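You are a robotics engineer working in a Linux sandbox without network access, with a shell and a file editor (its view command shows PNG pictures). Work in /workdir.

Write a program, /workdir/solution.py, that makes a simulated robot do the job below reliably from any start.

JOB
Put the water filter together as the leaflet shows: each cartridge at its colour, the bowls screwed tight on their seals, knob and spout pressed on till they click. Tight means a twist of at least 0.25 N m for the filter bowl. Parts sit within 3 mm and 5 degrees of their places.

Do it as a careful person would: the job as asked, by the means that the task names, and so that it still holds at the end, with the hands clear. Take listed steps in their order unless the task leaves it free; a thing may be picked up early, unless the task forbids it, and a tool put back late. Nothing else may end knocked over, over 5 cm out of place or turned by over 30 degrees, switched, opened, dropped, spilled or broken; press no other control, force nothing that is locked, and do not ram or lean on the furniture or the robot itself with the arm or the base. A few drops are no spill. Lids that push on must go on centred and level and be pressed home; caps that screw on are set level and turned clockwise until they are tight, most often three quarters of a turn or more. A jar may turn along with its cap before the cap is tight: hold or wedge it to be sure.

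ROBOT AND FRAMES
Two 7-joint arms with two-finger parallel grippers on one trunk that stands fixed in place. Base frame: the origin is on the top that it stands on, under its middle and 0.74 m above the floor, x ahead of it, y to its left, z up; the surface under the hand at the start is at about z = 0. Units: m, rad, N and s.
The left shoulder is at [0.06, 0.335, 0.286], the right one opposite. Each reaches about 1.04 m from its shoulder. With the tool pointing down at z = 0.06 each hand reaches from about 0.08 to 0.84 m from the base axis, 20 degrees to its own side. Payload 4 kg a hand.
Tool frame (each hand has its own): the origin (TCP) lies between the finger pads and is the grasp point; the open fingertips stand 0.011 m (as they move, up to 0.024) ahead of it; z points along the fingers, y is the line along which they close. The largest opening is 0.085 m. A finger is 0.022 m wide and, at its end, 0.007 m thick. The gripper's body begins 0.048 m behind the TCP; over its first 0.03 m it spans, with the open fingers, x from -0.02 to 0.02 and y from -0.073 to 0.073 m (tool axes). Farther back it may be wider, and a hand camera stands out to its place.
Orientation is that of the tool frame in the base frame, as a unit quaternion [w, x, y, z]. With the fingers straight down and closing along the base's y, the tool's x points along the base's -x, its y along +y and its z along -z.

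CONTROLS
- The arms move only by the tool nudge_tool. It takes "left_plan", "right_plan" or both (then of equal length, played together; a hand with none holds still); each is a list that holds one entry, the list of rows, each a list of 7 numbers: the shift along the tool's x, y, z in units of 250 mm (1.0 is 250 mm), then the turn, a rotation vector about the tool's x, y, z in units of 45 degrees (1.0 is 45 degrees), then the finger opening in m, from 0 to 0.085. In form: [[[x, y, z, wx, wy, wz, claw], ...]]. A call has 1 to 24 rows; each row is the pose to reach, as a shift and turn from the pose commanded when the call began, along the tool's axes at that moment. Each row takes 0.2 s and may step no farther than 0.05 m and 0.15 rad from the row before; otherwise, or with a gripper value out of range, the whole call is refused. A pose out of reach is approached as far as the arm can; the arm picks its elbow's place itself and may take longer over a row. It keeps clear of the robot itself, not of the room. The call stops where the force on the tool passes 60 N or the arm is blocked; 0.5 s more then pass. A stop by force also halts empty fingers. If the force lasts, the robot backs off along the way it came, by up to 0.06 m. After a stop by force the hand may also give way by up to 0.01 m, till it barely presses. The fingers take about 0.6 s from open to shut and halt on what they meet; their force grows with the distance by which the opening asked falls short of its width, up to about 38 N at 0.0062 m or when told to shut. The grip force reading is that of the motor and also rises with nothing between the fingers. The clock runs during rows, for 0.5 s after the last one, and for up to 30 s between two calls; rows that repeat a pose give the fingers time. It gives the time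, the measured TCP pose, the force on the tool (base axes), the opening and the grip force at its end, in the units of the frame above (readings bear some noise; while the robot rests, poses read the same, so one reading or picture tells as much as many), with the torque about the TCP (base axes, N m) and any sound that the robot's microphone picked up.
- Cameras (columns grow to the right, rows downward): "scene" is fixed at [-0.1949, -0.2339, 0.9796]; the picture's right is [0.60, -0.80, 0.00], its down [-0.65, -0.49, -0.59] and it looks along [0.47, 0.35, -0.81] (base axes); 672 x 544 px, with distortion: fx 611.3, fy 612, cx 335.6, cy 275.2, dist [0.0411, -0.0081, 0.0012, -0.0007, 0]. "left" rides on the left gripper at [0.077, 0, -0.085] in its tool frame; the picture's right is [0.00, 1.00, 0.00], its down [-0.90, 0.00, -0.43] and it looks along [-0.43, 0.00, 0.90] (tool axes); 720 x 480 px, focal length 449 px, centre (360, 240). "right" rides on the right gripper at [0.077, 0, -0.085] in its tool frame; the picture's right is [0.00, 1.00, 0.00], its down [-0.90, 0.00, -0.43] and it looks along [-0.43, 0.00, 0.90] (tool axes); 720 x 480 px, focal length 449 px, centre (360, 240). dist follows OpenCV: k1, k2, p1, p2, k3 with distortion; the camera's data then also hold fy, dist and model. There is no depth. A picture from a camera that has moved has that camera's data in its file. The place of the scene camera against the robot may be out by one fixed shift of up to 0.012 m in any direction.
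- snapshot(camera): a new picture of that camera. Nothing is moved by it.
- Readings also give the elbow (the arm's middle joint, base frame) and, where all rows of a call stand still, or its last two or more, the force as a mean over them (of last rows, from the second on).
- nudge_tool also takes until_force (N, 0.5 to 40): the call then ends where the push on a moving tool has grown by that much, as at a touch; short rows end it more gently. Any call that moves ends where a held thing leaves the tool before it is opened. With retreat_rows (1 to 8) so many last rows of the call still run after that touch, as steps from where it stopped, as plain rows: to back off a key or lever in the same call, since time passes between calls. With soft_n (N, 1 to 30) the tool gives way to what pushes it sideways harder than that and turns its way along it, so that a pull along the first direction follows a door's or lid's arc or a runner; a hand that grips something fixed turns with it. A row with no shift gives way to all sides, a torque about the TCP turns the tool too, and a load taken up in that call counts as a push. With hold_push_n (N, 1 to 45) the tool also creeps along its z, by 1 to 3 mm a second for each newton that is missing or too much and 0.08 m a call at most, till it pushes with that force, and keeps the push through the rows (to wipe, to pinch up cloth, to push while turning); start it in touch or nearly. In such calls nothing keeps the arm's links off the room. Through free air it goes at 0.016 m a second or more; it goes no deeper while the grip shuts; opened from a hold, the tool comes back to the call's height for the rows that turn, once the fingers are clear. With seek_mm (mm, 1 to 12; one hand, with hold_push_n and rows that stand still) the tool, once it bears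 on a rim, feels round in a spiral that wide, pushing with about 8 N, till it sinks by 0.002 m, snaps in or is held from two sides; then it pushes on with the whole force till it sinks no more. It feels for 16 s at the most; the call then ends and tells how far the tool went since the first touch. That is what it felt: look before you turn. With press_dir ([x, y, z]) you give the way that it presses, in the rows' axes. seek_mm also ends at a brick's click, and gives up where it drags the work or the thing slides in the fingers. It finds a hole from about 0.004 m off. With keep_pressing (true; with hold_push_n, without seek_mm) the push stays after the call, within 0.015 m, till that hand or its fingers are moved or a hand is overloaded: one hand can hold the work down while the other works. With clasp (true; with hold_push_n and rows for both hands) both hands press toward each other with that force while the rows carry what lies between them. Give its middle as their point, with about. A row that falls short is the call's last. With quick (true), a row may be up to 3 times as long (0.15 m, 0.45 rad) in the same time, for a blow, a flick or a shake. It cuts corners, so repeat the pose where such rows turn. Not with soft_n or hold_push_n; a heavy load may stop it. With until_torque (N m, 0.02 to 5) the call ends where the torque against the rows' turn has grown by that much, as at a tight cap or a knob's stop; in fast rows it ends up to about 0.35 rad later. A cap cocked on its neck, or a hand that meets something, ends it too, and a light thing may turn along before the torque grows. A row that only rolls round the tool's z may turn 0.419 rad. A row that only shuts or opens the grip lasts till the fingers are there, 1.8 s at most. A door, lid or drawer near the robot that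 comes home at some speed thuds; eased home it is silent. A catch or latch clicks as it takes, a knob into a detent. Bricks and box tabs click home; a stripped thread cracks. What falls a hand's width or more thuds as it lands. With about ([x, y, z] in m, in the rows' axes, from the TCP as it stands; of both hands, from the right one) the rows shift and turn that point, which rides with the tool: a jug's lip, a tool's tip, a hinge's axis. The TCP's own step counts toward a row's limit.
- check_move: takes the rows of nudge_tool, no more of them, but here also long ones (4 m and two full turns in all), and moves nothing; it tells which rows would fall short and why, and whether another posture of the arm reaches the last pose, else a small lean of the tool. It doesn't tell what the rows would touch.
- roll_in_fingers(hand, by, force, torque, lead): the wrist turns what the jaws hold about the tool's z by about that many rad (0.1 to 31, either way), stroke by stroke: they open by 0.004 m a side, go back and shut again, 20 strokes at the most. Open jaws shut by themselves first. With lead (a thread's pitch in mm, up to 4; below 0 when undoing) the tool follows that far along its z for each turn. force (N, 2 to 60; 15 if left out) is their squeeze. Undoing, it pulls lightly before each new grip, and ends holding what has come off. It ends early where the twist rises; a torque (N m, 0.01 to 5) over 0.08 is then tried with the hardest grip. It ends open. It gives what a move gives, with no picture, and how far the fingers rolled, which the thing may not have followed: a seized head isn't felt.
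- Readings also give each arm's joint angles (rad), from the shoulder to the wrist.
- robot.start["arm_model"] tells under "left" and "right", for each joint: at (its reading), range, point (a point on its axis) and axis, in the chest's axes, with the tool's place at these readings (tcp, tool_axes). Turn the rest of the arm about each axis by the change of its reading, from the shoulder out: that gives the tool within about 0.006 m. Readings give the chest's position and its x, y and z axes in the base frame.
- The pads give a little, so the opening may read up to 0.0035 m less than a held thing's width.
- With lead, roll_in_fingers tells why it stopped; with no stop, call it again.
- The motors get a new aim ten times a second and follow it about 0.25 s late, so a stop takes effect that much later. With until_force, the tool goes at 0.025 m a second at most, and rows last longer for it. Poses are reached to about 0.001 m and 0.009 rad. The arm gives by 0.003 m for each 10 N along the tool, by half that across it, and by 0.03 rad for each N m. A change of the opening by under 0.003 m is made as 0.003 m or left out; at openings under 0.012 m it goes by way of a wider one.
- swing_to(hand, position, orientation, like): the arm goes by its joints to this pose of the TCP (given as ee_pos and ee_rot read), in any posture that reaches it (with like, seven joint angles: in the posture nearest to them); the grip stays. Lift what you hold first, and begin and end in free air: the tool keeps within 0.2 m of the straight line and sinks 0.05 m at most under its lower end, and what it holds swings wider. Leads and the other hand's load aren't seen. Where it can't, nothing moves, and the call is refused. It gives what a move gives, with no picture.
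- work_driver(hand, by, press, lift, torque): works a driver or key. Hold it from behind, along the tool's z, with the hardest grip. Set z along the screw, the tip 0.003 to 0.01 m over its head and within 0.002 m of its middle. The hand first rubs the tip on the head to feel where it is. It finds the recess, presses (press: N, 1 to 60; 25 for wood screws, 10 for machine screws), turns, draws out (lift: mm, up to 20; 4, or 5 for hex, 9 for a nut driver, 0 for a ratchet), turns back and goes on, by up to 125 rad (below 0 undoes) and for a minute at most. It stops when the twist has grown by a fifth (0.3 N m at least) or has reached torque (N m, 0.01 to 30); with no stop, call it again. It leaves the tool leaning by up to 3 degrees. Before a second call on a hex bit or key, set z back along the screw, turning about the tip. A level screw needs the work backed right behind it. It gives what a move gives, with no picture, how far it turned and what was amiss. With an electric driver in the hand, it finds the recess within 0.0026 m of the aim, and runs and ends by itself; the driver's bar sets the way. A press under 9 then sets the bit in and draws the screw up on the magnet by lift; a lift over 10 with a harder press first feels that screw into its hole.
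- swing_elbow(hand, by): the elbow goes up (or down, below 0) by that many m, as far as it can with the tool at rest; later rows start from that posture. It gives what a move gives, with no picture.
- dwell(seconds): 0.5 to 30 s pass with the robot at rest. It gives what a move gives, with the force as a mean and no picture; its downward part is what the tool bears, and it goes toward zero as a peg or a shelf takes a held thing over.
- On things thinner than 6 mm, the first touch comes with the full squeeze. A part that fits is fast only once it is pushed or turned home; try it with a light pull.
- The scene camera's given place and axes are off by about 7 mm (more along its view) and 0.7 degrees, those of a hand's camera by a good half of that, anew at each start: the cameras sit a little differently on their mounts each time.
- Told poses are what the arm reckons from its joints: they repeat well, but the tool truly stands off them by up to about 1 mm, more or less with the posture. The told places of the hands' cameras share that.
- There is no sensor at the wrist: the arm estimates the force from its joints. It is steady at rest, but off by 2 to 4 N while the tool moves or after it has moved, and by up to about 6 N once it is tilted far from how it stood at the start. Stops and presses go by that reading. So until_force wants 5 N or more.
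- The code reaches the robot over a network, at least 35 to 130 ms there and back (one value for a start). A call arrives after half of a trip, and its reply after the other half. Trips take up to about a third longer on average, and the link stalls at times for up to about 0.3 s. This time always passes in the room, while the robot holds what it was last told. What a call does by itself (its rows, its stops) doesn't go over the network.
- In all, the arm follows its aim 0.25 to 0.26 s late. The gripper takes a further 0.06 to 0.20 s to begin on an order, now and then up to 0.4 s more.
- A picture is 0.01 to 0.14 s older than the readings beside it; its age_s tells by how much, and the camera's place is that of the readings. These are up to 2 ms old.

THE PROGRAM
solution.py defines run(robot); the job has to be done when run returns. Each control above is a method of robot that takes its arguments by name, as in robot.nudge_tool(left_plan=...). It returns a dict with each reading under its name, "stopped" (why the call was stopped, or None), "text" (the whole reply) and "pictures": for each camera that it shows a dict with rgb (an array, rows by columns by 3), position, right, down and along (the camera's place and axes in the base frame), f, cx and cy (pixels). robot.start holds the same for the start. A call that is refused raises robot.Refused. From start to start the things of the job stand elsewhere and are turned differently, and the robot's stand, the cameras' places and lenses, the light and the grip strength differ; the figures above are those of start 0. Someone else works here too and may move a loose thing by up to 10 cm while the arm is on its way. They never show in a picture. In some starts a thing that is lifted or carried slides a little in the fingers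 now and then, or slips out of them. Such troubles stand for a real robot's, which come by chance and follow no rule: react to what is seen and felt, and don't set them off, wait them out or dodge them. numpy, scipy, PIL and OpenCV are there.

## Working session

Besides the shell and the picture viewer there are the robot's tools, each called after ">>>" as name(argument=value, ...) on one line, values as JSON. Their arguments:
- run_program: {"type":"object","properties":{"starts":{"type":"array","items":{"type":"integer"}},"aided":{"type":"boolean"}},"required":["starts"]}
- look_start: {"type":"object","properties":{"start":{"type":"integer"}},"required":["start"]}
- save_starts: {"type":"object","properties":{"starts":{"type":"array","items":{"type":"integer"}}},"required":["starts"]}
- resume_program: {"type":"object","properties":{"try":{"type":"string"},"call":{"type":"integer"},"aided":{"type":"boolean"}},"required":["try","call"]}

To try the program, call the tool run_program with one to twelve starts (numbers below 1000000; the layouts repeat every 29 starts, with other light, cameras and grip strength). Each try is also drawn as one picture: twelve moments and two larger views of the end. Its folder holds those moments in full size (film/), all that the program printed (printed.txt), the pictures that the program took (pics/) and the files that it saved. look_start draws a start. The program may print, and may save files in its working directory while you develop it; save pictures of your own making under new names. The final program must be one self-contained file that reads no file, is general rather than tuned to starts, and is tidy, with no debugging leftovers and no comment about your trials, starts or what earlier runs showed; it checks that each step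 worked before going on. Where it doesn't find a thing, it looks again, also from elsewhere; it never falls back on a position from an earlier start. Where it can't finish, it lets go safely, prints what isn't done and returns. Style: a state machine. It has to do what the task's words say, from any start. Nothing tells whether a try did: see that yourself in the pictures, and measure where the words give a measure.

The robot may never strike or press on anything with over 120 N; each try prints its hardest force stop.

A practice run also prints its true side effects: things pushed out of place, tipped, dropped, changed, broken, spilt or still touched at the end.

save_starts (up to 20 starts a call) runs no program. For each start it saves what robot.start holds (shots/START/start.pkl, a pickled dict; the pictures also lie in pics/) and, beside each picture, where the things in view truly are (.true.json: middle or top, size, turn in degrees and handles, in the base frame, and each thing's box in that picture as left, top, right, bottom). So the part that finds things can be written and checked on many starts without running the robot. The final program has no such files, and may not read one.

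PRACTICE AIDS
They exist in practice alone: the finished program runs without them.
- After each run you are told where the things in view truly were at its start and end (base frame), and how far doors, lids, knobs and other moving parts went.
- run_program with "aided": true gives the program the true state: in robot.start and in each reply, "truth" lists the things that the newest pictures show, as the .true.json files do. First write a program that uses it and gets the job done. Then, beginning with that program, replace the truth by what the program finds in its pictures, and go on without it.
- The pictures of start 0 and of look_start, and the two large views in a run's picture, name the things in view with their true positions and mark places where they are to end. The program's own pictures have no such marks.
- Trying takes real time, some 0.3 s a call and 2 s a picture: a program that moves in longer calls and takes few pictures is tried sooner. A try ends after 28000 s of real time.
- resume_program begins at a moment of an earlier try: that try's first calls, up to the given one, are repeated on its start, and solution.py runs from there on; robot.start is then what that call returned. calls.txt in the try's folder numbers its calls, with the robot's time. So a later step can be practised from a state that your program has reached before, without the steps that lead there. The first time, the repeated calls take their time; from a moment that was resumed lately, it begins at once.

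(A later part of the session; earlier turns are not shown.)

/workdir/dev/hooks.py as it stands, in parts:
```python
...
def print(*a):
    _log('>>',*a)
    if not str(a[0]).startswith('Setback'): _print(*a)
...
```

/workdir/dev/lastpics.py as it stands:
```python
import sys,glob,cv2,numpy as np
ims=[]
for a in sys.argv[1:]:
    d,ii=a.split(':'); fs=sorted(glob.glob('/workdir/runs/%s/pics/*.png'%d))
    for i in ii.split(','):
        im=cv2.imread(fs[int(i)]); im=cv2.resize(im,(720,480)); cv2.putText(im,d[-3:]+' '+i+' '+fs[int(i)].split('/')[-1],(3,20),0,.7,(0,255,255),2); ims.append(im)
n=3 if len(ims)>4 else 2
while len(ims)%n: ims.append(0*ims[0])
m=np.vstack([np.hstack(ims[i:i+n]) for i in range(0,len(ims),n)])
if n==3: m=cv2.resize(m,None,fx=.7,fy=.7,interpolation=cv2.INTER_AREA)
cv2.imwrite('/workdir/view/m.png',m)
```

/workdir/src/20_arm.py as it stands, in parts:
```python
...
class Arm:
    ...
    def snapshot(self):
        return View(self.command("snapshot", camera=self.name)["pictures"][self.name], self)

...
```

```bash
cd /workdir && sed -n 345,362p runs/073_start545/calls.txt | awk '{printf "%s:%s:%s ", $1,$2,$4}'; cat > solution.py <<'E'
def run(robot):
    print(robot.start["text"])
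    robot.snapshot(camera="left"); robot.snapshot(camera="right"); robot.snapshot(camera="scene")
E
cat src/20_arm.py
```

```text
345:555.8:nudge_tool 346:559.2:nudge_tool 347:559.2:snapshot 348:561.6:nudge_tool 349:562.4:nudge_tool 350:563.1:nudge_tool 351:566.5:nudge_tool 352:569.7:nudge_tool 353:570.9:nudge_tool 354:572.0:nudge_tool 355:572.3:check_move 356:576.7:nudge_tool 357:578.8:nudge_tool 358:580.0:nudge_tool 359:581.1:nudge_tool 360:629.6:roll_in_fingers 361:669.5:roll_in_fingers 362:670.5:nudge_tool # ---------------------------------------------------------------- the arms

FULL_OPENING = 0.085
NO_LOAD = np.zeros((0, 4))
LINK_RADII = np.array([0.055] * 4 + [0.064] + [0.055] * 5)
WRIST_BACK = 0.3095
DETOURS = (0.0, 0.0, 0.15, 0.3, 0.3, 0.5, 0.5)
CAMERA_MOUNT = pose([0.0768, 0.0, -0.0845], lean(-math.asin(0.43)) @ spin(np.pi / 2))
MAST = [Rod([0, 0, 0], [0, 0, 0.05], 0.052), Block(pose(), [-0.12, -0.03, 0.0], [0.06, 0.03, 0.125]),
        Rod([0.0, 0, 0.11], [-0.15, 0, 0.7], 0.024), Block(pose(), [-0.19, -0.08, 0.68], [-0.03, 0.08, 0.93])]


def fingertip(opening):
    """How far the fingertips stand ahead of the TCP."""
    side = max(opening / 2 - 0.0049, 0.0)
    return min(math.sqrt(0.0571 ** 2 - side ** 2) - 0.032, 0.024)


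def hand_balls(opening):
    """Balls (x, y, z, radius) that fill the hand and the wrist; those of the fingertips come first."""
    tip, half = fingertip(opening), opening / 2
    pairs = [(x, half + 0.0035, tip - back, 0.0037) for x in (-0.008, 0.008) for back in (0.0037, 0.014)]
    pairs += [(x, half + 0.007, tip - 0.027, 0.007) for x in (-0.005, 0.005)]
    pairs += [(0.0, half + 0.013, tip - 0.045, 0.016), (0.0, 0.033 + opening / 4, -0.062, 0.021),
              (0.0, 0.018, -0.069, 0.021), (0.0, 0.04, -0.095, 0.024), (0.052, 0.022, -0.17, 0.03)]
    balls = [(x, sign * y, z, r) for x, y, z, r in pairs for sign in (-1, 1)]
    balls += [(0.085, 0.0, -0.1, 0.028), (0.0, 0.0, -0.115, 0.042)]
    balls += [(0.0, 0.0, -back, 0.048) for back in (0.155, 0.205, 0.255, WRIST_BACK)]
    return np.array(balls)


class Chain:
    """The kinematics of one arm, for many postures at once."""

    def __init__(self, model, chest):
        self.rest = np.array(model["at"])
        self.low, self.high = np.array(model["range"]).T
        self.points = carry(chest, model["point"])
        self.axes = unit(np.array(model["axis"]) @ chest[:3, :3].T)
        self.tool = chest @ pose(model["tcp"], np.array(model["tool_axes"]).T)
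        self.shoulder = np.append(self.points[0, :2], self.points[1, 2])
        self.cross = np.swapaxes(np.cross(self.axes[:, None], np.eye(3)), 1, 2)

    def forward(self, joints):
        """The tool's poses, and the joints' points and axes."""
        change = joints - self.rest
        sines, cosines = np.sin(change)[..., None, None], np.cos(change)[..., None, None]
        turns = np.eye(3) + sines * self.cross + (1 - cosines) * (self.cross @ self.cross)
        points, axes = np.empty((2, len(joints), 7, 3))
        rotation, shift = np.eye(3), np.zeros(3)
        for j in range(7):
            points[:, j], axes[:, j] = rotation @ self.points[j] + shift, rotation @ self.axes[j]
            rotation = rotation @ turns[:, j]
            shift = points[:, j] - rotation @ self.points[j]
        return pose(shift, rotation) @ self.tool, points, axes

    def step(self, joints, goals, damping, pull=None):
        """One least-motion step toward the goals, and the error before it."""
        tool, points, axes = self.forward(joints)
        twist = turn_vector(goals[:, :3, :3] @ np.swapaxes(tool[:, :3, :3], 1, 2))
        error = np.concatenate([origin(goals) - origin(tool), 0.3 * twist], axis=1)
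        moves = np.concatenate([np.cross(axes, origin(tool)[:, None] - points), 0.3 * axes], axis=2)
        free = np.zeros_like(joints) if pull is None else pull
        wanted = error - np.einsum("kj,kji->ki", free, moves)
        gram = np.swapaxes(moves, 1, 2) @ moves + damping ** 2 * np.eye(6)
        change = free + (moves @ np.linalg.solve(gram, wanted[..., None]))[..., 0]
        return joints + change / np.maximum(np.abs(change).max(axis=1, keepdims=True) / 0.5, 1.0), norm(error)

    def solve(self, goals):
        """Elbow-up postures for tool poses, and the room left to their joints (negative out of reach)."""
        wrist = origin(goals) - WRIST_BACK * axis(goals)
        joints = np.tile([0.0, 0.4, 0.0, 1.7, 0.0, 1.0, 0.0], (len(goals), 1))
        joints[:, 0] = heading(wrist - self.shoulder) * np.sign(self.axes[0, 2])
        for count in range(26):
            tool, _, axes = self.forward(joints)
            upright = turn(least_turn(axis(tool), axis(goals)))
            roll = turn_vector(goals[:, :3, :3] @ np.swapaxes(upright @ tool[:, :3, :3], 1, 2))
            sense = np.sum(axes[:, 6] * axis(tool), axis=1)
            joints[:, 6] = wrap(joints[:, 6] + sense * np.sum(roll * axis(goals), axis=1))
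            pull = -0.5 * joints * np.eye(7)[2] if count < 20 else None
            joints, error = self.step(joints, goals, 0.03 if count < 12 else 0.008, pull)
        return joints, np.where(error < 0.001, self.room(joints), -1.0)

    def follow(self, joints, paths):
        """The postures that the arm takes along paths (k, n, 4, 4), and how far it falls short."""
        joints = np.broadcast_to(joints, (len(paths), 7))
        postures, short = np.empty(paths.shape[:2] + (7,)), np.empty(paths.shape[:2])
        for i in range(paths.shape[1]):
            for _ in range(3):
                joints, short[:, i] = self.step(joints, paths[:, i], 0.004)
                if short[:, i].max() < 0.0015:
                    break
            postures[:, i] = joints
        return postures, short

    def room(self, joints):
        """How far, in rad, postures are from the nearest end of a joint or from a stretched arm."""
        ends = np.minimum(joints - self.low, self.high - joints).min(axis=-1)
        return np.minimum(ends, (joints[..., 3] - 0.15) / 2)

    def link_balls(self, joints):
        """The centres of balls that fill the upper arm and the forearm."""
        points = self.forward(joints.reshape(-1, 7))[1]
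        shares = np.linspace(0.25, 1.0, 5)[:, None]
        links = [points[:, a, None] + shares * (points[:, b, None] - points[:, a, None]) for a, b in ((1, 3), (3, 5))]
        return np.concatenate(links, axis=1).reshape(joints.shape[:-1] + (10, 3))

    def pedestal(self):
        return Rod(self.shoulder * [1, 1, 0], self.shoulder + 0.05 * UP, 0.052)

    def column(self):
        """The pedestal with the upper arm standing on it."""
        return Rod(self.shoulder * [1, 1, 0], self.shoulder + 0.48 * UP, 0.062)

    def solids(self, joints):
        tool, points, _ = (part[0] for part in self.forward(joints[None]))
        return [self.pedestal(), Rod(points[1], points[3] + 0.05 * unit(points[3] - points[1]), 0.058),
                Rod(points[3], points[5] + 0.04 * unit(points[5] - points[3]), 0.055),
                Rod(points[5], carry(tool, [0, 0, -0.15]), 0.05),
                Block(tool, [-0.04, -0.075, -0.2], [0.11, 0.075, 0.02])]

    def arcs(self, start, goal, long_roll, progress):
        """Poses from start to goal whose wrist circles the shoulder, rolling the short or the long way."""
        wrists = [origin(end) - WRIST_BACK * axis(end) - self.shoulder for end in (start, goal)]
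        bearings, radii = [heading(w) for w in wrists], [norm(w[:2]) for w in wrists]
        first, last = (spin(-bearing) @ end[:3, :3] for bearing, end in zip(bearings, (start, goal)))
        swing = least_turn(first[:, 2], last[:, 2])
        roll = turn_vector((turn(swing) @ first).T @ last)[2]
        roll -= long_roll * math.copysign(2 * np.pi, roll)
        bearing = bearings[0] + progress * wrap(bearings[1] - bearings[0])
        axes = spin(bearing) @ turn(np.multiply.outer(progress, swing)) @ first @ spin(progress * roll)
        radius = radii[0] + progress * (radii[1] - radii[0])
        places = self.shoulder + radius[..., None] * axis(spin(bearing), 0) + WRIST_BACK * axis(axes)
        places[..., 2] = start[2, 3] + progress * (goal[2, 3] - start[2, 3])
        return pose(places, axes)


class Arm:
    """One arm of the robot: its readings and its moves."""

    def __init__(self, rig, name):
        start = rig.reading
        self.rig, self.name = rig, name
        self.chain = Chain(start["arm_model"][name], pose(start["chest position"], np.array(start["chest axes"]).T))
        self.opening = FULL_OPENING
        self.load = NO_LOAD
        self.lens = pose()
        self.parked = False

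    def read(self, quantity):
        return np.array(self.rig.reading[f"{self.name}_{quantity}"], float)

    @property
    def tool(self):
        return pose(self.read("ee_pos"), Rotation.from_quat(np.roll(self.read("ee_rot"), -1)).as_matrix())

    @property
    def joints(self):
        return self.read("joint angles")

    @property
    def width(self):
        return float(self.read("grip_width"))

    @property
    def other(self):
        return self.rig.arms[HANDS[1 - HANDS.index(self.name)]]

    def rows(self, poses):
        relative = inverse(self.tool) @ poses
        twists = turn_vector(relative[:, :3, :3])
        for i in range(1, len(twists)):
            around = twists[i] - 2 * np.pi * unit(twists[i])
            if norm(around - twists[i - 1]) < norm(twists[i] - twists[i - 1]):
                twists[i] = around
        table = np.column_stack([origin(relative) / 0.25, twists / (np.pi / 4), np.full(len(poses), self.opening)])
        return {f"{self.name}_plan": [table.tolist()]}

    def command(self, control, **arguments):
        try:
            reply = getattr(self.rig.robot, control)(**arguments)
        except self.rig.robot.Refused as refusal:
            raise Refusal(f"{control} was refused: {refusal}") from None
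        if "left_ee_pos" in reply:
            self.rig.reading = reply
        self.rig.clicks += any(sound in str(reply.get("heard")) for sound in ("snap", "click"))
        if len(self.load) and "left the tool" in str(reply.get("stopped")):
            self.load = NO_LOAD
            raise Slip(f"the part slipped out of the {self.name} hand")
        return reply

    def snapshot(self):
        return View(self.command("snapshot", camera=self.name)["pictures"][self.name], self)

    def nudge(self, poses, **options):
        return self.command("nudge_tool", **self.rows(poses), **options)

    def grip(self, opening):
        self.opening = float(np.clip(opening, 0.0, FULL_OPENING))
        self.nudge(self.tool[None])

    def push(self, force, **options):
        """Creeps straight down until it pushes with that force."""
        self.nudge(np.tile(self.tool, (5, 1, 1)), hold_push_n=force, press_dir=(-self.tool[2, :3]).tolist(), **options)

    def play(self, path, step=0.045, twist=0.135, **options):
        """Goes along a path in even rows; returns the reply of the last call."""
        path = np.concatenate([self.tool[None], path])
        lengths, angles = apart(path[:-1], path[1:])
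        clock = np.append(0.0, np.cumsum(np.maximum(np.maximum(lengths / step, angles / twist), 1e-6)))
        count = math.ceil(clock[-1])
        where = np.interp(np.arange(1, count + 1) * clock[-1] / count, clock, np.arange(len(path)))
        index = np.minimum(where.astype(int), len(path) - 2)
        poses = between(path[index], path[index + 1], where - index)
        for chunk in np.array_split(poses, math.ceil(count / 22)):
            reply = self.nudge(chunk, **options)
            if reply["stopped"] or "out of reach" in reply["text"]:
                break
        return reply

    def slide(self, goal, step=0.03, **options):
        return self.play(goal[None], step, 0.1, **options)

    def glide(self, goal):
        """Goes straight to a pose in free air, unless it is there."""
        distance, angle = apart(self.tool, goal)
        if distance > 0.003 or angle > 0.015:
            self.arrive(self.slide(goal, 0.04), goal, 0.012)

    def settle(self, goal):
        """Goes straight to a pose and takes up what is left over."""
        for _ in range(3):
            self.arrive(self.slide(goal), goal, 0.012)
            distance, angle = apart(self.tool, goal)
            if distance < 0.0006 and angle < 0.006:
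                break

    def feel(self, goal, force=6):
        """Goes slowly toward a pose until it touches something; returns how far short of the pose it ends."""
        reply = self.slide(goal, 0.004, until_force=force)
        if not reply["stopped"]:
            self.arrive(reply, goal)
        return float(apart(self.tool, goal)[0])

    def arrive(self, reply, goal, slack=0.006):
        if reply["stopped"]:
            raise Setback(f"the {self.name} hand was stopped: {reply['stopped']}")
        distance, angle = apart(self.tool, goal)
        if distance > slack or angle > 0.03 + 3 * slack:
            raise Setback(f"the {self.name} hand fell short by {distance:.3f} m and {angle:.2f} rad")

    def neighbours(self):
        """The mast, and the room that the other arm takes when it is parked."""
        other = self.other
        return MAST + (other.chain.solids(other.joints) if other.parked else [other.chain.column()])

    def hand_gap(self, tools, solids, opening=None, load=None):
        """The gap that the hand and its load keep to the solids and to the rest of the robot."""
        balls = np.vstack([hand_balls(self.opening if opening is None else opening),
                           self.load if load is None else load])
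        return clearance(carry(tools, balls[:, :3]), balls[:, 3], solids + self.neighbours() + [self.chain.pedestal()])

    def link_gap(self, postures, solids):
        return clearance(self.chain.link_balls(postures), LINK_RADII, solids + self.neighbours())

    def passable(self, path):
        """Whether the robot itself expects to get along the path."""
        picks = np.unique(np.linspace(0, len(path) - 1, 22).round().astype(int))
        return "fall short" not in self.command("check_move", **self.rows(path[picks]))["text"]

    def feasible(self, joints, paths, solids):
        """The postures along paths (k, n, 4, 4) from a posture, and which of them the arm can take."""
        postures, short = self.chain.follow(joints, paths)
        good = (short < 0.002) & (self.chain.room(postures) > min(0.04, np.min(self.chain.room(joints)) - 0.02))
        good &= self.link_gap(postures, solids) > min(0.005, np.min(self.link_gap(joints, solids)) - 0.002)
        good[:, 1:] &= np.abs(np.diff(postures, axis=1)).max(axis=2) < 0.6
        return postures, good

    def routes(self, start, joints, goal, solids):
        """Yields clear paths of the tool from start to goal with their last postures, the lowest first."""
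        clock = np.linspace(0.0, 1.0, 36)
        hump = np.clip(np.minimum(clock, 1 - clock) / 0.2, 0.0, 1.0)
        progress = np.array([np.clip((clock - a) / (1 - a - b), 0.0, 1.0)
                             for a, b in ((0, 0), (0.2, 0), (0, 0.2), (0.2, 0.2))])
        flat = np.concatenate([self.chain.arcs(start, goal, long_roll, progress) for long_roll in (0, 1)])
        ends = self.hand_gap(np.stack([start, goal]), solids) - 0.002
        away = [norm(origin(flat) - origin(end)) for end in (start, goal)]
        for climb in (0.0, 0.03, 0.06, 0.1, 0.15, 0.21, 0.28, 0.36):
            rise = hump * np.maximum(min(start[2, 3], goal[2, 3]) + climb - flat[..., 2, 3], 0.0)
            if climb and not rise.any():
                continue
            paths = raised(flat, rise)
            needed = np.minimum(0.022, np.minimum(*(end + 0.15 * np.maximum(far, rise - 0.08)
                                                    for end, far in zip(ends, away))))
            paths = paths[(self.hand_gap(paths, solids) >= needed).all(axis=1)]
            if len(paths):
                postures, good = self.feasible(joints, paths, solids)
                effort = np.abs(np.diff(postures, axis=1)).sum(axis=(1, 2))
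                for k in sorted(np.flatnonzero(good.all(axis=1)), key=lambda k: effort[k])[:2]:
                    yield paths[k], postures[k, -1]

    def exits(self, tool, joints, solids):
        """Straight ways from a pose out into free air: the poses and postures at their ends, and their costs."""
        inward = unit((self.chain.shoulder - origin(tool)) * [1, 1, 0])
        ways = unit([UP, -axis(tool), UP - 0.9 * axis(tool), UP + inward, UP - inward])
        lengths = np.array([0.0, 0.02, 0.04, 0.07, 0.1, 0.14, 0.18, 0.23, 0.28])
        tools = shifted(tool, ways[:, None] * lengths[:, None])
        postures, good = self.feasible(joints, tools, solids)
        gaps = self.hand_gap(tools, solids)
        good = np.logical_and.accumulate(good & (gaps > min(gaps[0, 0], 0.01) - 0.002), axis=1) & (gaps > 0.03)
        good[1:, 0] = False
        return tools[good], postures[good], (lengths + 0.05 * np.arange(len(ways))[:, None])[good]

    def swing_way(self, start, joints, goal, solids, detours=DETOURS):
        """A clear swing of the joints: the pose at which it begins, its postures and the pose at its end; or None."""
        upright, room = self.chain.solve(goal[None])
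        outs, firsts, out_costs = self.exits(start, joints, solids)
        ins, lasts, in_costs = self.exits(goal, upright[0], solids)
        pairs, chance = np.argsort(out_costs[:, None] + in_costs, axis=None), np.random.default_rng(0)
        for number, detour in enumerate(detours if room[0] > 0 and len(pairs) else ()):
            i, j = divmod(pairs[np.sort(chance.integers(len(pairs), size=30))] if number else pairs[:20], len(ins))
            vias = (firsts[i] + lasts[j]) / 2 + detour * chance.normal(size=(len(i), 7))
            postures = np.hstack([np.linspace(a, b, 16, axis=1) for a, b in ((firsts[i], vias), (vias, lasts[j]))])
            tools = self.chain.forward(postures.reshape(-1, 7))[0].reshape(len(i), -1, 4, 4)
            clear = (self.hand_gap(tools, solids) > 0.028) & (self.link_gap(postures, solids) > 0.012)
            for k in np.flatnonzero(clear.all(axis=1) & (self.chain.room(vias) > 0.05)):
                return outs[i[k]], [vias[k], lasts[j[k]]][not detour:], ins[j[k]]
        return None

    def has_way(self, start, goal, solids):
        """Whether the arm, standing upright at start, would get to the goal."""
        joints = self.chain.solve(start[None])[0][0]
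        return bool(self.swing_way(start, joints, goal, solids) or next(self.routes(start, joints, goal, solids), None))

    def swing(self, posture):
        """Goes by the joints, in legs short enough to keep to the even way between the two postures."""
        legs = np.linspace(self.joints, posture, math.ceil(np.abs(posture - self.joints)[:6].max()) + 1)[1:]
        for joints, tool in zip(legs, self.chain.forward(legs)[0]):
            turning = np.roll(Rotation.from_matrix(tool[:3, :3]).as_quat(), 1)
            self.arrive(self.command("swing_to", hand=self.name, position=origin(tool).tolist(),
                                     orientation=turning.tolist(), like=joints.tolist()), tool, 0.02)

    def travel(self, goal, solids, detours=DETOURS):
        """Takes the hand to a pose through free air; False if there is no way.

        Along a path of the tool the arm drifts from its upright posture; where it would go too far, it swings instead.
        If the robot refuses a swing, one with a wider detour is tried.
        """
        things, solids = solids, solids + self.other.chain.solids(self.other.joints)
        routes = list(itertools.islice(self.routes(self.tool, self.joints, goal, solids), 2))
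        upright, room = (item[0] for item in self.chain.solve(goal[None]))
        for strict in (True, False):
            for path, posture in routes:
                drifted = abs(posture[2]) > 0.7 or abs(posture[4] - upright[4]) > 1.3
                cramped = self.chain.room(posture) < min(room, 0.3) - 0.08
                if not (strict and (drifted or cramped)) and self.passable(path):
                    self.parked = False
                    self.arrive(self.play(path), goal, 0.04)
                    self.glide(goal)
                    return True
            if strict and (way := self.swing_way(self.tool, self.joints, goal, solids, detours)):
                self.parked = False
                self.glide(way[0])
                try:
                    for posture in way[1]:
                        self.swing(posture)
                except Refusal:
                    return self.travel(goal, things, detours[3:])
                self.glide(way[2])
                self.glide(goal)
                return True
        return False

    def strain(self, tools, solids, opening, load=NO_LOAD, margin=0.002):
        """The cost of holding each row of poses (k, n, 4, 4), endless where it can't be, and the first postures."""
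        cost, postures = np.full(len(tools), np.inf), np.zeros((len(tools), 7))
        wrists = norm(origin(tools) - WRIST_BACK * axis(tools) - self.chain.shoulder)
        able = np.flatnonzero(((wrists > 0.24) & (wrists < 0.74)).all(axis=1))
        gap = self.hand_gap(tools[able], solids, opening, load).min(axis=1)
        able, gap = able[gap > margin], gap[gap > margin]
        if len(able):
            joints, room = self.chain.solve(tools[able, 0])
            rest, short = self.chain.follow(joints, tools[able])
            room = np.minimum(room, np.where(short.max(axis=1) < 0.002, self.chain.room(rest).min(axis=1), -1.0))
            links = self.link_gap(rest, solids).min(axis=1)
            price = 3 * ramp(gap, 0.016, 0.0) + 2 * ramp(room, 0.35, 0.0) + ramp(links, 0.04, 0.0)
            price += self.rig.whim * self.rig.chance.random(len(able))
            cost[able], postures[able] = np.where((room > 0.045) & (links > 0.008), price, np.inf), joints
        return cost, postures


class Rig:
    """The robot with its latest reading. Whim blurs the costs of poses, so that a second try goes another way."""

    def __init__(self, robot):
        self.robot, self.reading, self.clicks = robot, robot.start, 0
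        self.whim, self.chance = 0.0, np.random.default_rng(0)
        self.arms = {name: Arm(self, name) for name in HANDS}
```

>>> resume_program(try="073_start545", call=429)

```text
start 545: the program ran to its end; ended at 797 s after 3 calls; force stops 0; side effects: none; picture: runs/074_start545/film.png
truly, at the start (base frame, m): rubber seal middle [0.145, 0.199, 0.023], turned -74.0 degrees; white cartridge middle [0.275, 0.333, 0.052], turned -109.0 degrees; rubber seal middle [0.167, 0.123, 0.023], turned -74.0 degrees; green cartridge middle [0.206, 0.374, 0.052], turned -95.0 degrees; rubber seal middle [0.19, 0.046, 0.023], turned -74.0 degrees; black cartridge middle [0.295, 0.243, 0.052], turned -132.0 degrees; filter bowl middle [0.208, -0.308, 0.028], turned -85.0 degrees; filter bowl middle [0.515, -0.187, 0.028], turned 124.0 degrees; filter bowl middle [0.45, -0.328, 0.028], turned 161.0 degrees; spout middle [0.219, -0.054, 0.086], turned 16.0 degrees; tap knob middle [0.245, -0.158, 0.013], turned 142.0 degrees; leaflet middle [0.583, 0.112, 0.133], turned -97.0 degrees
truly, at the end (base frame, m): rubber seal middle [0.344, 0.003, 0.037], turned -90.0 degrees; white cartridge middle [0.344, 0.178, 0.086], turned -58.0 degrees; rubber seal middle [0.345, 0.179, 0.037], turned -75.0 degrees; green cartridge middle [0.346, 0.09, 0.086], turned -118.0 degrees; rubber seal middle [0.344, 0.09, 0.037], turned -84.0 degrees; black cartridge middle [0.345, 0.002, 0.086], turned -144.0 degrees; filter bowl middle [0.345, 0.09, 0.102], turned -150.0 degrees; filter bowl middle [0.345, 0.178, 0.093], turned 71.0 degrees; filter bowl middle [0.45, -0.328, 0.028], turned 161.0 degrees; spout middle [0.219, -0.054, 0.086], turned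 16.0 degrees; parts board middle [0.176, 0.092, 0.016], turned -74.0 degrees; leaflet middle [0.583, 0.112, 0.133], turned -97.0 degrees
clock: 796.3
left_ee_pos: [0.1154, 0.6455, 0.4805]
left_ee_rot: [-0.003, 0.765, 0.644, 0.001]
left_contact_force: [0.9, -0.8, 0.7]
left_torque: [0.04, 0.06, -0.06]
left_grip_width: 0.072
left_finger_force: 0.1
left_joint angles: [-1.299, 0.033, 0.106, 1.267, 0.0, 1.834, 0.003]
left_elbow: [0.0591, 0.346, 0.706]
right_ee_pos: [0.3464, 0.0889, 0.1488]
right_ee_rot: [0.0, 0.867, 0.498, -0.002]
right_contact_force: [0.9, -1.6, 2.1]
right_torque: [0.29, 0.25, -0.13]
right_grip_width: 0.0781
right_finger_force: 0.0
right_joint angles: [1.253, 0.646, 0.466, 1.536, -0.319, 1.04, 0.339]
right_elbow: [0.1458, -0.0888, 0.6201]
right joints allow a turn about the tool's z of: [4.014, -3.84]
chest position: [0.0001, -0.0, 0.2857]
chest axes: [[1.0, 0.0, 0.0], [0.0, 1.0, 0.0], [0.0, 0.0, 1.0]]
stopped in row 7 (right hand): the force on the tool changed by as much as was asked; the commanded pose now lies on the row's line, as far along as the tool got
```

```bash
cd /workdir/dev && python lastpics.py 074_start545:-1,-2,-3; cat ../src/55_plans.py | sed -n 1,75p
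```

```text
# ---------------------------------------------------------------- how the parts are handled

# A hold that costs STANDING or more only serves to stand the spout in its socket, and from SHIFTING on to shift it.
STANDING, SHIFTING = 3.0, 4.0


def hold(point, tilt, back=0.0, yaw=0.0, cant=0.0):
    """A tool pose in a part's frame: it points at a point, tilted (degrees) about the line along which it closes."""
    axes = lean(math.radians(cant)) @ spin(math.radians(yaw)) @ lean(math.radians(tilt)) @ DOWNWARD
    return pose(point, axes) @ pose([0.0, 0.0, -back])


def axial_holds(*rows):
    """Holds on a part's axis, from rows of height, tilt, setback and cost; the camera goes to either side."""
    return [(hold(height * UP, sign * tilt, back), cost + 0.2 * (sign > 0 and tilt > 20))
            for height, tilt, back, cost in rows for sign in ((1, -1) if tilt % 180 else (1,))]


def lying_holds(kind, heights, tilts):
    """Holds that shift a part which lies on its side; their fingertips stay just clear of the table."""
    rows = []
    for height, tilt, room in itertools.product(heights, tilts, (0.0045, 0.011)):
        angle = math.radians(tilt)
        reach = min((kind.radius - room - 0.01 * abs(math.cos(angle))) / math.sin(angle), 0.02)
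        if reach + 0.01 * abs(math.cos(angle)) > 0.006:
            rows.append((height, tilt, 0.024 - reach, SHIFTING + 20 * abs(height - kind.length / 2) - 50 * reach + 1))
    return axial_holds(*rows)


def tube_holds():
    """Holds across the spout's tube, all along it and from every side at which the hand is clear of the rest."""
    holds, balls = [], hand_balls(0.028)
    for i, side, back in itertools.product(range(3, 40, 6), np.arange(12) * np.pi / 6, (0.013, 0.0215)):
        section = pose(SPOUT.line[i], lean(heading((SPOUT.line[i + 1] - SPOUT.line[i - 1])[[2, 0]])) @ spin(side))
        holds += [(section @ hold(np.zeros(3), tilt, back), SHIFTING + 60 * back + i / 40) for tilt in (-90, 90)]
    return [(tool, cost) for tool, cost in holds
            if clearance(carry(tool, balls[:, :3]), balls[:, 3], SPOUT.solids(pose())) > 0.004]


class Handling:
    """How a kind of part is held and set onto the head.

    The fingers come in at opening and read one of the widths on the part. The part's end first meets the head at
    height entry and comes to rest in the pose seat, or at most slack higher; once it is fast, it stands at height home.
    """

    def __init__(self, holds, opening, widths, entry, seat, home, slack, margin=0.002):
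        self.holds, self.costs = np.array([item[0] for item in holds]), np.array([item[1] for item in holds])
        self.opening, self.widths, self.entry, self.seat, self.home = opening, np.array(widths), entry, seat, home
        self.slack, self.margin = slack, margin


CARTRIDGE_HANDLING = Handling(
    axial_holds((0.09, 0, 0, 0), (0.088, 15, 0, 0.2), (0.085, 30, 0, 0.5), (0.082, 45, 0, 0.9), (0.074, 40, 0.009, 1.3),
                (0.074, 50, 0.009, 1.2), (0.086, 50, 0.009, 1.4), (0.08, 62, 0.009, 1.6), (0.07, 90, 0.008, 2.0))
    + lying_holds(CARTRIDGES["white"], (0.012, 0.035, 0.06, 0.08, 0.097), (35, 50, 70, 90)),
    0.05, [0.034], 0.06, pose(DECK * UP), DECK, 0.011)
HANDLING = {
    SEAL: Handling(
        [(hold([SEAL.WALL, 0.0, 0.0025], tilt, 0.022 + 0.0002 * abs(tilt), yaw, cant), abs(tilt) / 8 + abs(cant) / 30)
         for tilt in (0, -12, 12, -24, 24) for yaw in (-90, 90) for cant in (0, -7, 7)],
        0.017, [0.006], 0.06, pose(0.0477 * UP, lean(-0.1)), DECK + 0.0005, 0.005, margin=-0.0005),
    **{kind: CARTRIDGE_HANDLING for kind in CARTRIDGES.values()},
    BOWL: Handling(
        axial_holds((0.089, 0, 0, 0), (0.089, 15, 0, 0.2), (0.087, 30, 0, 0.4), (0.083, 40, 0, 0.7),
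                    (0.072, 50, 0, 0.6), (0.085, 50, 0, 0.7), (0.085, 62, 0, 1.1), (0.085, 75, 0, 1.6),
                    (0.06, 90, 0, 2.0), (0.03, 130, 0, 2.0), (0.018, 180, 0, 2.0), (0.092, 22, 0.006, 2.2),
                    (0.09, 35, 0.012, 2.2), (0.085, 60, 0.012, 2.2), (0.07, 85, 0.012, 2.6))
        + lying_holds(BOWL, (0.02, 0.055, 0.095), (40, 65, 90, 115, 140)),
        0.072, [0.055], DECK + 0.104, pose(0.0485 * UP), 0.0395, 0.012),
    KNOB: Handling(
        axial_holds((0.0125, 0, 0.0145, 0), (0.0145, 15, 0.0145, 0.4), (0.016, 30, 0.016, 0.8), (0.014, 50, 0.018, 1.5),
                    (0.0125, 90, 0.014, 2.0), (0.011, 130, 0.018, 2.0), (0.0125, 180, 0.0145, 2.0))
        + [(hold([aside, 0.0, 0.0125], 0, 0.0145), 1.5) for aside in (-0.005, 0.005)]
        + [(hold(KNOB.middle, 0, back, yaw, 90), SHIFTING + 50 * back) for yaw in (-90, 90) for back in (0.015, 0.021)]
```

View /workdir/view/m.png

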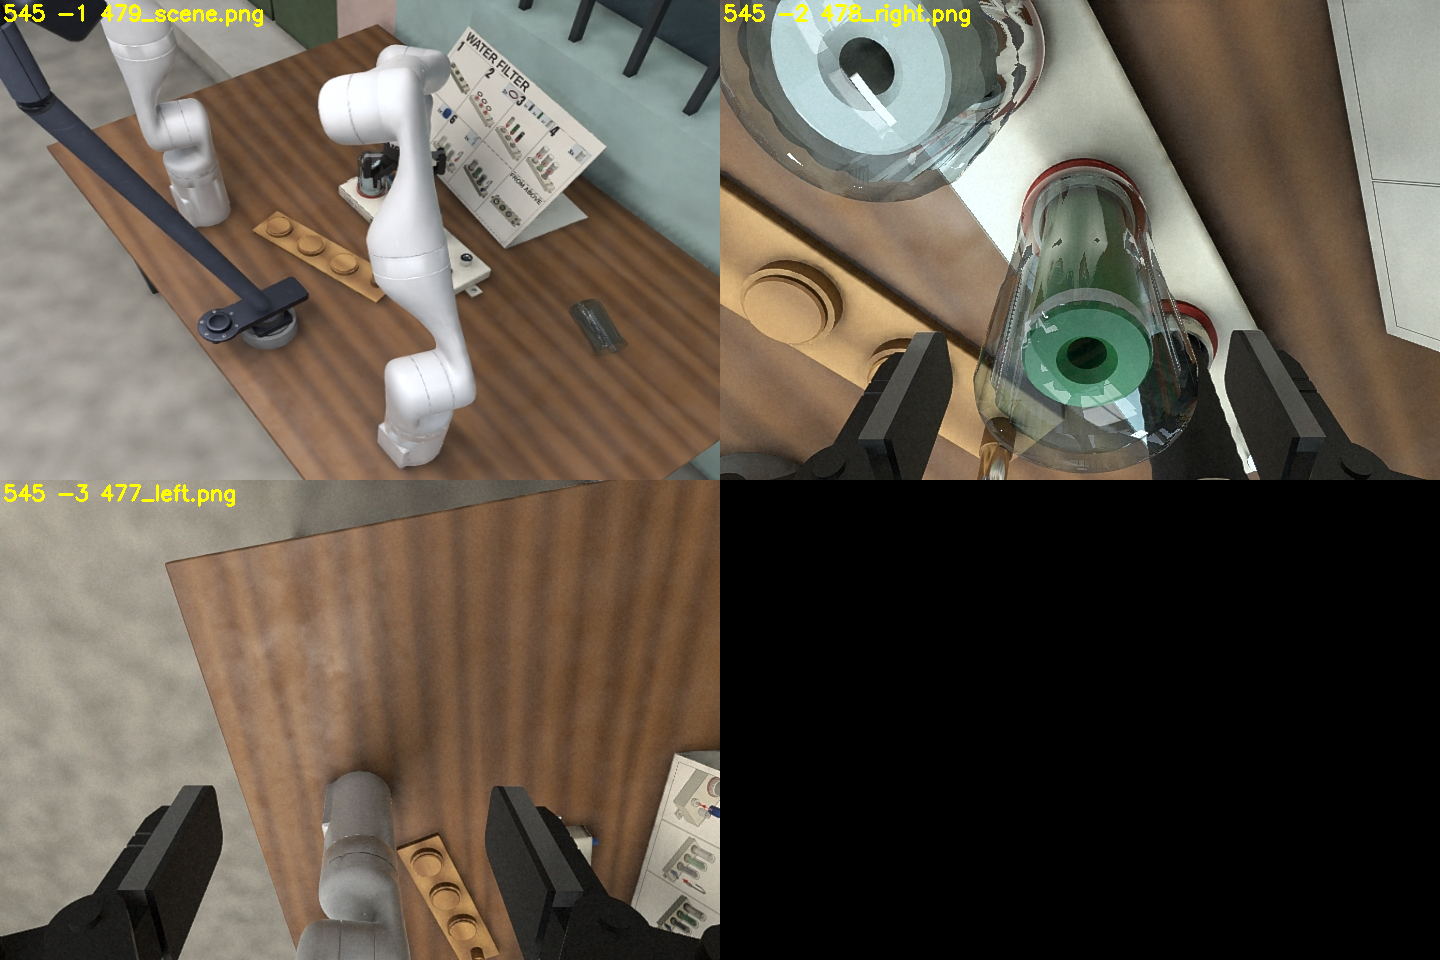

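View /workdir/runs/073_start543/film.png

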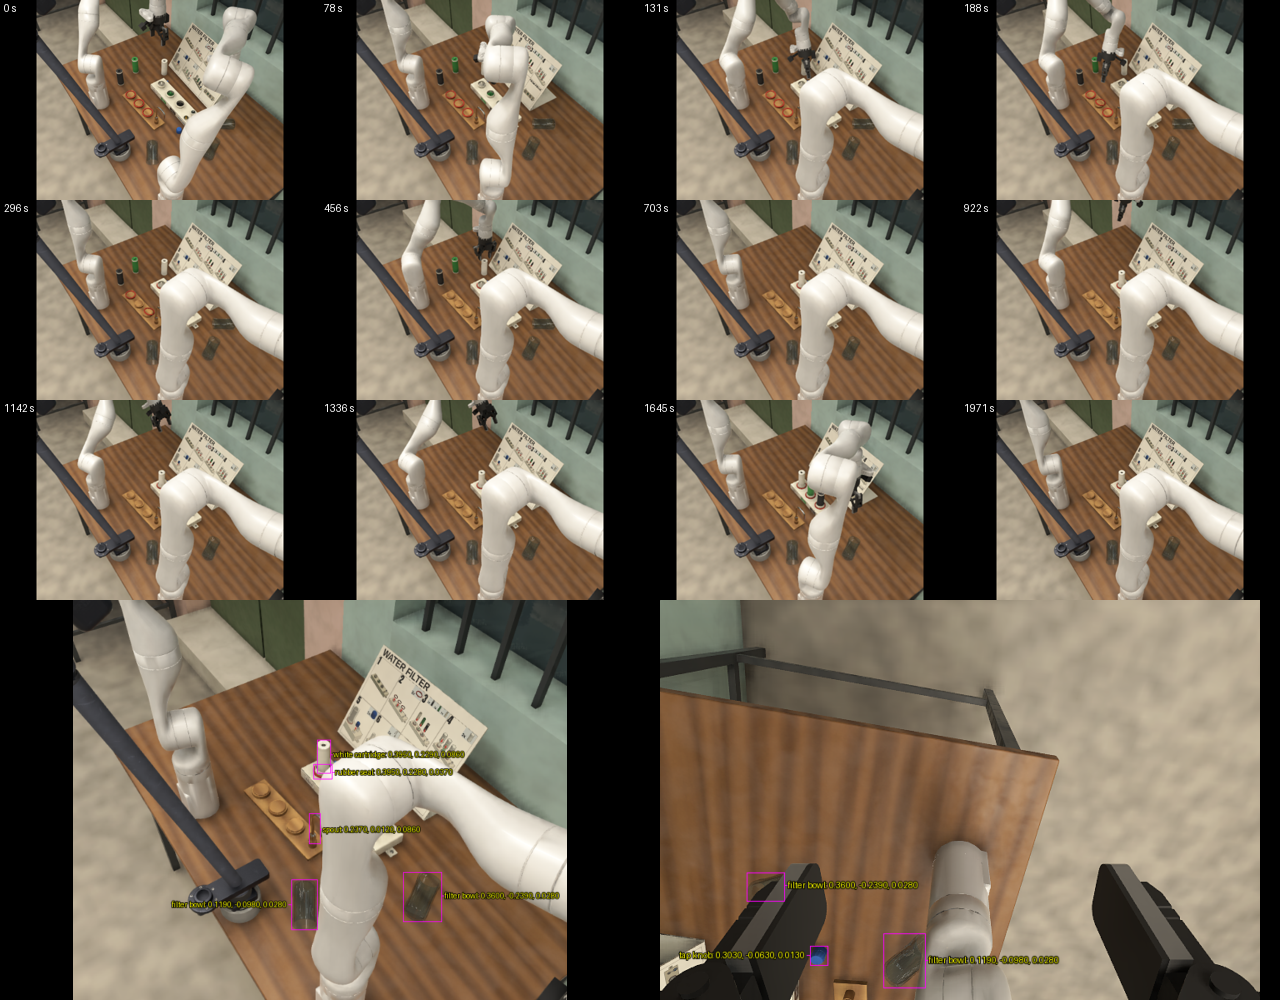

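```bash
cd /workdir/runs/073_start543 && ls pics | grep png | sed -n 50,85p | tr '\n' ' '; sed -n 305,365p calls.txt | awk '{printf "%s:%s:%s ", $1,$2,$4}'; cat /workdir/dev/hooks.py
```

```text
111_left.png 1120_left.png 1127_right.png 1130_right.png 1133_right.png 1136_right.png 1140_right.png 1143_right.png 1150_left.png 1157_right.png 115_left.png 1161_right.png 1169_left.png 1176_right.png 1184_left.png 1187_left.png 1190_left.png 1196_right.png 1202_left.png 1205_left.png 1208_left.png 1211_left.png 1215_left.png 122_right.png 132_right.png 148_left.png 151_left.png 154_left.png 161_right.png 180_left.png 183_left.png 190_right.png 200_right.png 212_left.png 215_left.png 218_left.png 305:515.4:check_move 306:518.5:nudge_tool 307:518.6:snapshot 308:519.5:nudge_tool 309:520.3:nudge_tool 310:523.5:nudge_tool 311:524.5:nudge_tool 312:526.0:nudge_tool 313:526.9:nudge_tool 314:529.4:swing_to 315:531.9:swing_to 316:533.7:nudge_tool 317:533.8:snapshot 318:535.3:nudge_tool 319:538.3:nudge_tool 320:539.3:nudge_tool 321:540.5:nudge_tool 322:540.8:check_move 323:542.5:nudge_tool 324:542.6:snapshot 325:542.9:check_move 326:544.6:nudge_tool 327:544.7:snapshot 328:545.1:check_move 329:548.3:nudge_tool 330:548.4:snapshot 331:551.3:nudge_tool 332:554.3:swing_to 333:557.5:swing_to 334:560.5:swing_to 335:560.7:check_move 336:565.6:nudge_tool 337:567.1:nudge_tool 338:567.2:snapshot 339:568.1:nudge_tool 340:568.9:nudge_tool 341:572.0:nudge_tool 342:573.2:nudge_tool 343:574.6:nudge_tool 344:576.5:nudge_tool 345:579.1:swing_to 346:580.3:nudge_tool 347:580.6:check_move 348:582.6:nudge_tool 349:582.6:snapshot 350:582.9:check_move 351:586.5:nudge_tool 352:586.6:snapshot 353:587.0:check_move 354:588.9:nudge_tool 355:589.0:snapshot 356:589.3:check_move 357:591.9:nudge_tool 358:591.9:snapshot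 359:595.6:swing_to 360:599.1:swing_to 361:603.4:swing_to 362:603.5:check_move 363:608.3:nudge_tool 364:608.4:snapshot 365:608.7:check_move 
# ======== development hooks
import pickle as _pk, functools as _ft, time as _tm, traceback as _tb
_S={'n':0,'truth':[],'job':None,'state':'','meta':[]}
_LOG=open('log.txt','w')
def _log(*a): _print('%6.1f'%_S['job'].rig.reading['clock'],*a,flush=True,file=_LOG)
import builtins as _b
_print=_b.print
def print(*a):
    _log('>>',*a)
    if not str(a[0]).startswith('Setback'): _print(*a)
def _mm(v,d=1): return (np.asarray(v)*1000).round(d).tolist()
def _err(kind,frame):
    c=carry(frame,[0.0285,0,0.0755] if kind is SPOUT else kind.middle)
    tt=[t for t in _S['truth'] if kind.name in t['name']]
    if not tt: return 'at %s tilt %.0f'%(_mm(c,0),np.degrees(slant(frame)))
    t=min(tt,key=lambda t:norm(c-t['centre']))
    s='err %s tilt %.0f/%s'%(_mm(c-t['centre']),np.degrees(slant(frame)),t['tilt'])
    if kind is BOWL and 60<t['tilt']<120: s+=' yawerr %.0f'%np.degrees(wrap(heading(axis(frame))-np.radians(t['yaw']-90)))
    if kind is SPOUT: s+=' yawerr %.0f'%np.degrees(wrap(heading(axis(frame,0))-np.radians(t['yaw']-90)))
    return s
_cmd=Arm.command
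def _command(self,control,**k):
    r=_cmd(self,control,**k)
    if control=='snapshot':
        _S['truth']=r.get('truth') or []; p=r['pictures'][self.name]; j=_S['job']
        _S['meta'].append(dict(hand=self.name,pic={a:b for a,b in p.items() if a!='rgb'},truth=_S['truth'],state=_S['state'],lens=self.lens,step=j.step and j.step.name,
            grasp=j.move and j.move.grasp,heads={a.name:h for a,h in j.heads.items()},leaflet=j.scene.leaflet,board=j.scene.board,parts=[(q.kind.name,q.frame,q.seated) for q in j.scene.parts],
            last={a:b for a,b in self.rig.reading.items() if a not in('pictures','text','truth','arm_model')}))
        _pk.dump(_S['meta'],open('meta.pkl','wb'))
    elif control=='swing_to': _S['swings']=_S.get('swings',0)+1; _log('   swing',r['stopped'] or '')
    elif control=='roll_in_fingers': _log('  roll',r.get('fingers rolled'),r.get('stopped'),'z',_mm(self.tool[2,3]),r.get('heard',''))
    elif control=='nudge_tool':
        if 'hold_push_n' in k: _log('  push',k['hold_push_n'],'z',_mm(self.tool[2,3]),r[self.name+'_contact_force'],r.get('heard',''),r['stopped'] or '')
        elif r.get('heard') or 'out of reach' in r['text'] or (r['stopped'] and 'as much as' not in r['stopped']): _log('  !!',r.get('heard',''),r['stopped'],'reach' if 'out of reach' in r['text'] else '')
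    elif control=='check_move' and 'fall short' in r['text']: _log('  check_move:',r['text'][:160].replace('\n',' '))
    return r
Arm.command=_command
def _wrap(name):
    f=getattr(Job,name)
    @_ft.wraps(f)
    def g(self):
        _S['job']=self; _S['state']=name; t=_tm.process_time()
        if name not in('choose',): _log(name,'[%s]'%(self.step and self.step.name) if name in('examine','screw','snap_on') else '','#%d'%len(_S['meta']))
        r=f(self)
        if name in('take_stock','look_closer'):
            for a in self.arms: _log('  ',a.name,'head',_mm(origin(self.heads[a])),np.degrees(heading(axis(self.heads[a],0))).round(2),'lens',_mm(origin(a.lens)),_mm(turn_vector(a.lens[:3,:3])))
        if name in('take_stock','search'): _log('   lost',[p.kind.name for p in self.scene.lost()])
        if name=='take_stock' and 'ONLY' in globals(): self.steps=[q for q in self.steps if ONLY(q)]
        if name=='examine' and self.step.part.frame is not None: _log('  ',_err(self.step.kind,self.step.part.frame))
        if name=='plan' and r!=self.drag:
            m=self.move; _log('  ',m.arm.name,'hold',_mm(origin(m.grasp),0),'tilt %.0f'%np.degrees(np.arctan2(-m.grasp[0,2],-m.grasp[2,2])),'on head' if self.on_head(m.target) else 'STAGING %s'%_mm(origin(m.target),0),'cpu %.1f'%(_tm.process_time()-t))
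        if name=='pick': _log('   width',self.move.arm.width,self.move.arm.read('finger_force'))
        return r
    setattr(Job,name,g)
for _n in ('survey','take_stock','look_closer','search','choose','examine','loosen','plan','drag','pick','bring','lower','shed','check','screw','unscrew','snap_on','recover','finish'): _wrap(_n)
_fih=fit_in_hand
def fit_in_hand(views,tool,kind,frame,taken):
    r=_fih(views,tool,kind,frame,taken); _log('   hand',[v.arm.name[0] for v in views],'expected',_err(kind,frame),'fitted',_err(kind,r)); return r
_feel=Arm.feel
def _f(self,goal,*a,**k):
    r=_feel(self,goal,*a,**k); _log('   feel short %.1f z %.1f'%(r*1000,self.tool[2,3]*1000)); return r
Arm.feel=_f
_refit=refit
def refit(views,kind,frame,reach,*a,**k):
    r=_refit(views,kind,frame,reach,*a,**k)
    if reach<0.0065: _log('   refit',len(views),'share %.2f moved %.1f'%(r[1],1000*norm(origin(r[0])-origin(frame))),_err(kind,r[0]))
    return r
_sits=sits
def sits(view,kind,home,solids):
    global fit
    f0=fit
    def g(*a,**k):
        r=f0(*a,**k); _log('   sits share %.2f moved %.1f %.1f'%(r[1],1000*apart(r[0],a[2])[0],np.degrees(apart(r[0],a[2])[1])),'home',_err(kind,home)); return r
    fit=g
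    try: return _sits(view,kind,home,solids)
    finally: fit=f0
_measure=measure
def measure(views,kind,frame,solids):
    r=_measure(views,kind,frame,solids); _log('   measure',len(views),'%.2f'%r[0],'' if r[2] else 'UNSURE'); return r
_hangs=hangs
def hangs(view,board,height):
    global fit_board
    f0=fit_board; q=[]
    def g(*a,**k):
        r=f0(*a,**k); q.append(round(float(r[1]),2)); return r
    fit_board=g
    try: r=_hangs(view,board,height)
    finally: fit_board=f0
    _log('   hangs',r,q,[(t['centre'],t['tilt']) for t in _S['truth'] if 'board' in t['name']]); return r
_lose=Scene.lose
def lose(self,part,place=None):
    _log('   LOSE',part.kind.name,_err(part.kind,part.frame) if part.frame is not None else ''); _lose(self,part,place)
Scene.lose=lose
_run=run
def run(robot):
    import os; _print(os.getcwd(),file=_LOG)
    _pk.dump({k:v for k,v in robot.start.items() if k!='pictures'},open('start.pkl','wb'))
    try: _run(robot)
    except Exception: _log(_tb.format_exc()); _print('CRASH',_tb.format_exc()[-300:])
    _print('setbacks',_S['job'].setbacks)
_off=offset_from
def offset_from(view,kind,frame,solids):
    r=_off(view,kind,frame,solids); _log('   offset',None if r is None else _mm(r),_err(kind,shifted(frame,0 if r is None else r))); return r
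```

>>> resume_program(try="073_start543", call=344)

```text
start 543: the program ran to its end; ended at 577 s after 3 calls; force stops 0; side effects: wf bowl1 is still touched; picture: runs/075_start543/film.png
truly, at the start (base frame, m): rubber seal middle [0.217, 0.276, 0.023], turned -86.0 degrees; white cartridge middle [0.484, 0.329, 0.052], turned 94.0 degrees; rubber seal middle [0.223, 0.196, 0.023], turned -86.0 degrees; green cartridge middle [0.348, 0.44, 0.052], turned 0.0 degrees; rubber seal middle [0.229, 0.116, 0.023], turned -86.0 degrees; black cartridge middle [0.223, 0.401, 0.052], turned -150.0 degrees; filter bowl middle [0.119, -0.098, 0.028], turned 147.0 degrees; filter bowl middle [0.508, -0.167, 0.028], turned 55.0 degrees; filter bowl middle [0.36, -0.239, 0.028], turned -61.0 degrees; spout middle [0.237, 0.012, 0.086], turned 4.0 degrees; tap knob middle [0.303, -0.063, 0.013], turned -167.0 degrees; leaflet middle [0.629, 0.155, 0.133], turned -93.0 degrees; parts board middle [0.226, 0.164, 0.016], turned -86.0 degrees
truly, at the end (base frame, m): rubber seal middle [0.395, 0.052, 0.037], turned -101.0 degrees; white cartridge middle [0.395, 0.229, 0.086], turned 75.0 degrees; rubber seal middle [0.395, 0.228, 0.037], turned -77.0 degrees; green cartridge middle [0.395, 0.139, 0.086], turned -73.0 degrees; rubber seal middle [0.395, 0.14, 0.037], turned -75.0 degrees; black cartridge middle [0.396, 0.052, 0.086], turned -115.0 degrees; filter bowl middle [0.119, -0.098, 0.028], turned 147.0 degrees; filter bowl middle [0.509, -0.165, 0.259], turned 56.0 degrees; filter bowl middle [0.36, -0.239, 0.028], turned -61.0 degrees; spout middle [0.237, 0.012, 0.086], turned 4.0 degrees; tap knob middle [0.303, -0.063,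 0.013], turned -167.0 degrees; leaflet middle [0.629, 0.155, 0.133], turned -93.0 degrees
clock: 576.5
left_ee_pos: [0.1147, 0.6454, 0.4799]
left_ee_rot: [-0.002, 0.765, 0.644, -0.001]
left_contact_force: [1.8, 0.1, 0.6]
left_torque: [0.34, 0.48, 0.1]
left_grip_width: 0.0852
left_finger_force: 0.1
left_joint angles: [-1.227, 0.033, 0.183, 1.269, -0.002, 1.838, 0.01]
left_elbow: [0.06, 0.346, 0.7058]
right_ee_pos: [0.5374, -0.1874, 0.2684]
right_ee_rot: [-0.201, 0.923, -0.254, -0.209]
right_contact_force: [-1.7, -0.1, -1.8]
right_torque: [-0.01, -0.15, 0.01]
right_grip_width: 0.0553
right_finger_force: 39.6
right_joint angles: [-0.185, 0.707, -0.347, 1.168, -0.307, 1.555, -0.604]
right_elbow: [0.326, -0.3851, 0.6069]
right joints allow a turn about the tool's z of: [2.793, -4.712]
chest position: [0.0001, -0.0001, 0.2859]
chest axes: [[1.0, 0.0, 0.0], [0.0, 1.0, 0.0], [0.0, 0.0, 1.0]]
```

>>> resume_program(try="073_start543", call=345)

```text
start 543: the program ran to its end; ended at 582 s after 3 calls; force stops 0; side effects: wf bowl1 is still touched; picture: runs/076_start543/film.png
truly, at the start (base frame, m): rubber seal middle [0.217, 0.276, 0.023], turned -86.0 degrees; white cartridge middle [0.484, 0.329, 0.052], turned 94.0 degrees; rubber seal middle [0.223, 0.196, 0.023], turned -86.0 degrees; green cartridge middle [0.348, 0.44, 0.052], turned 0.0 degrees; rubber seal middle [0.229, 0.116, 0.023], turned -86.0 degrees; black cartridge middle [0.223, 0.401, 0.052], turned -150.0 degrees; filter bowl middle [0.119, -0.098, 0.028], turned 147.0 degrees; filter bowl middle [0.508, -0.167, 0.028], turned 55.0 degrees; filter bowl middle [0.36, -0.239, 0.028], turned -61.0 degrees; spout middle [0.237, 0.012, 0.086], turned 4.0 degrees;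 tap knob middle [0.303, -0.063, 0.013], turned -167.0 degrees; leaflet middle [0.629, 0.155, 0.133], turned -93.0 degrees; parts board middle [0.226, 0.164, 0.016], turned -86.0 degrees
truly, at the end (base frame, m): rubber seal middle [0.395, 0.052, 0.037], turned -101.0 degrees; white cartridge middle [0.395, 0.229, 0.086], turned 75.0 degrees; rubber seal middle [0.395, 0.228, 0.037], turned -77.0 degrees; green cartridge middle [0.395, 0.139, 0.086], turned -73.0 degrees; rubber seal middle [0.395, 0.14, 0.037], turned -75.0 degrees; black cartridge middle [0.396, 0.052, 0.086], turned -115.0 degrees; filter bowl middle [0.119, -0.098, 0.028], turned 147.0 degrees; filter bowl middle [0.482, 0.144, 0.264], turned 95.0 degrees; filter bowl middle [0.36, -0.239, 0.028], turned -61.0 degrees; spout middle [0.237, 0.012, 0.086], turned 4.0 degrees; tap knob middle [0.303, -0.063, 0.013], turned -167.0 degrees; leaflet middle [0.629, 0.155, 0.133], turned -93.0 degrees; parts board middle [0.225, 0.164, 0.016], turned -86.0 degrees
clock: 581.2
left_ee_pos: [0.1147, 0.6454, 0.4799]
left_ee_rot: [-0.002, 0.765, 0.644, -0.001]
left_contact_force: [1.8, 0.3, 0.8]
left_torque: [0.31, 0.47, 0.1]
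left_grip_width: 0.0852
left_finger_force: 0.1
left_joint angles: [-1.227, 0.033, 0.183, 1.269, -0.002, 1.838, 0.01]
left_elbow: [0.06, 0.346, 0.7058]
right_ee_pos: [0.4712, 0.0891, 0.2956]
right_ee_rot: [-0.444, 0.843, 0.303, 0.034]
right_contact_force: [-2.7, -2.8, -2.8]
right_torque: [0.34, 0.02, -0.17]
right_grip_width: 0.0564
right_finger_force: 43.3
right_joint angles: [0.265, 0.602, -0.155, 1.48, -0.937, 1.147, 0.747]
right_elbow: [0.291, -0.2731, 0.6329]
chest position: [0.0001, -0.0001, 0.2859]
chest axes: [[1.0, 0.0, 0.0], [0.0, 1.0, 0.0], [0.0, 0.0, 1.0]]
```

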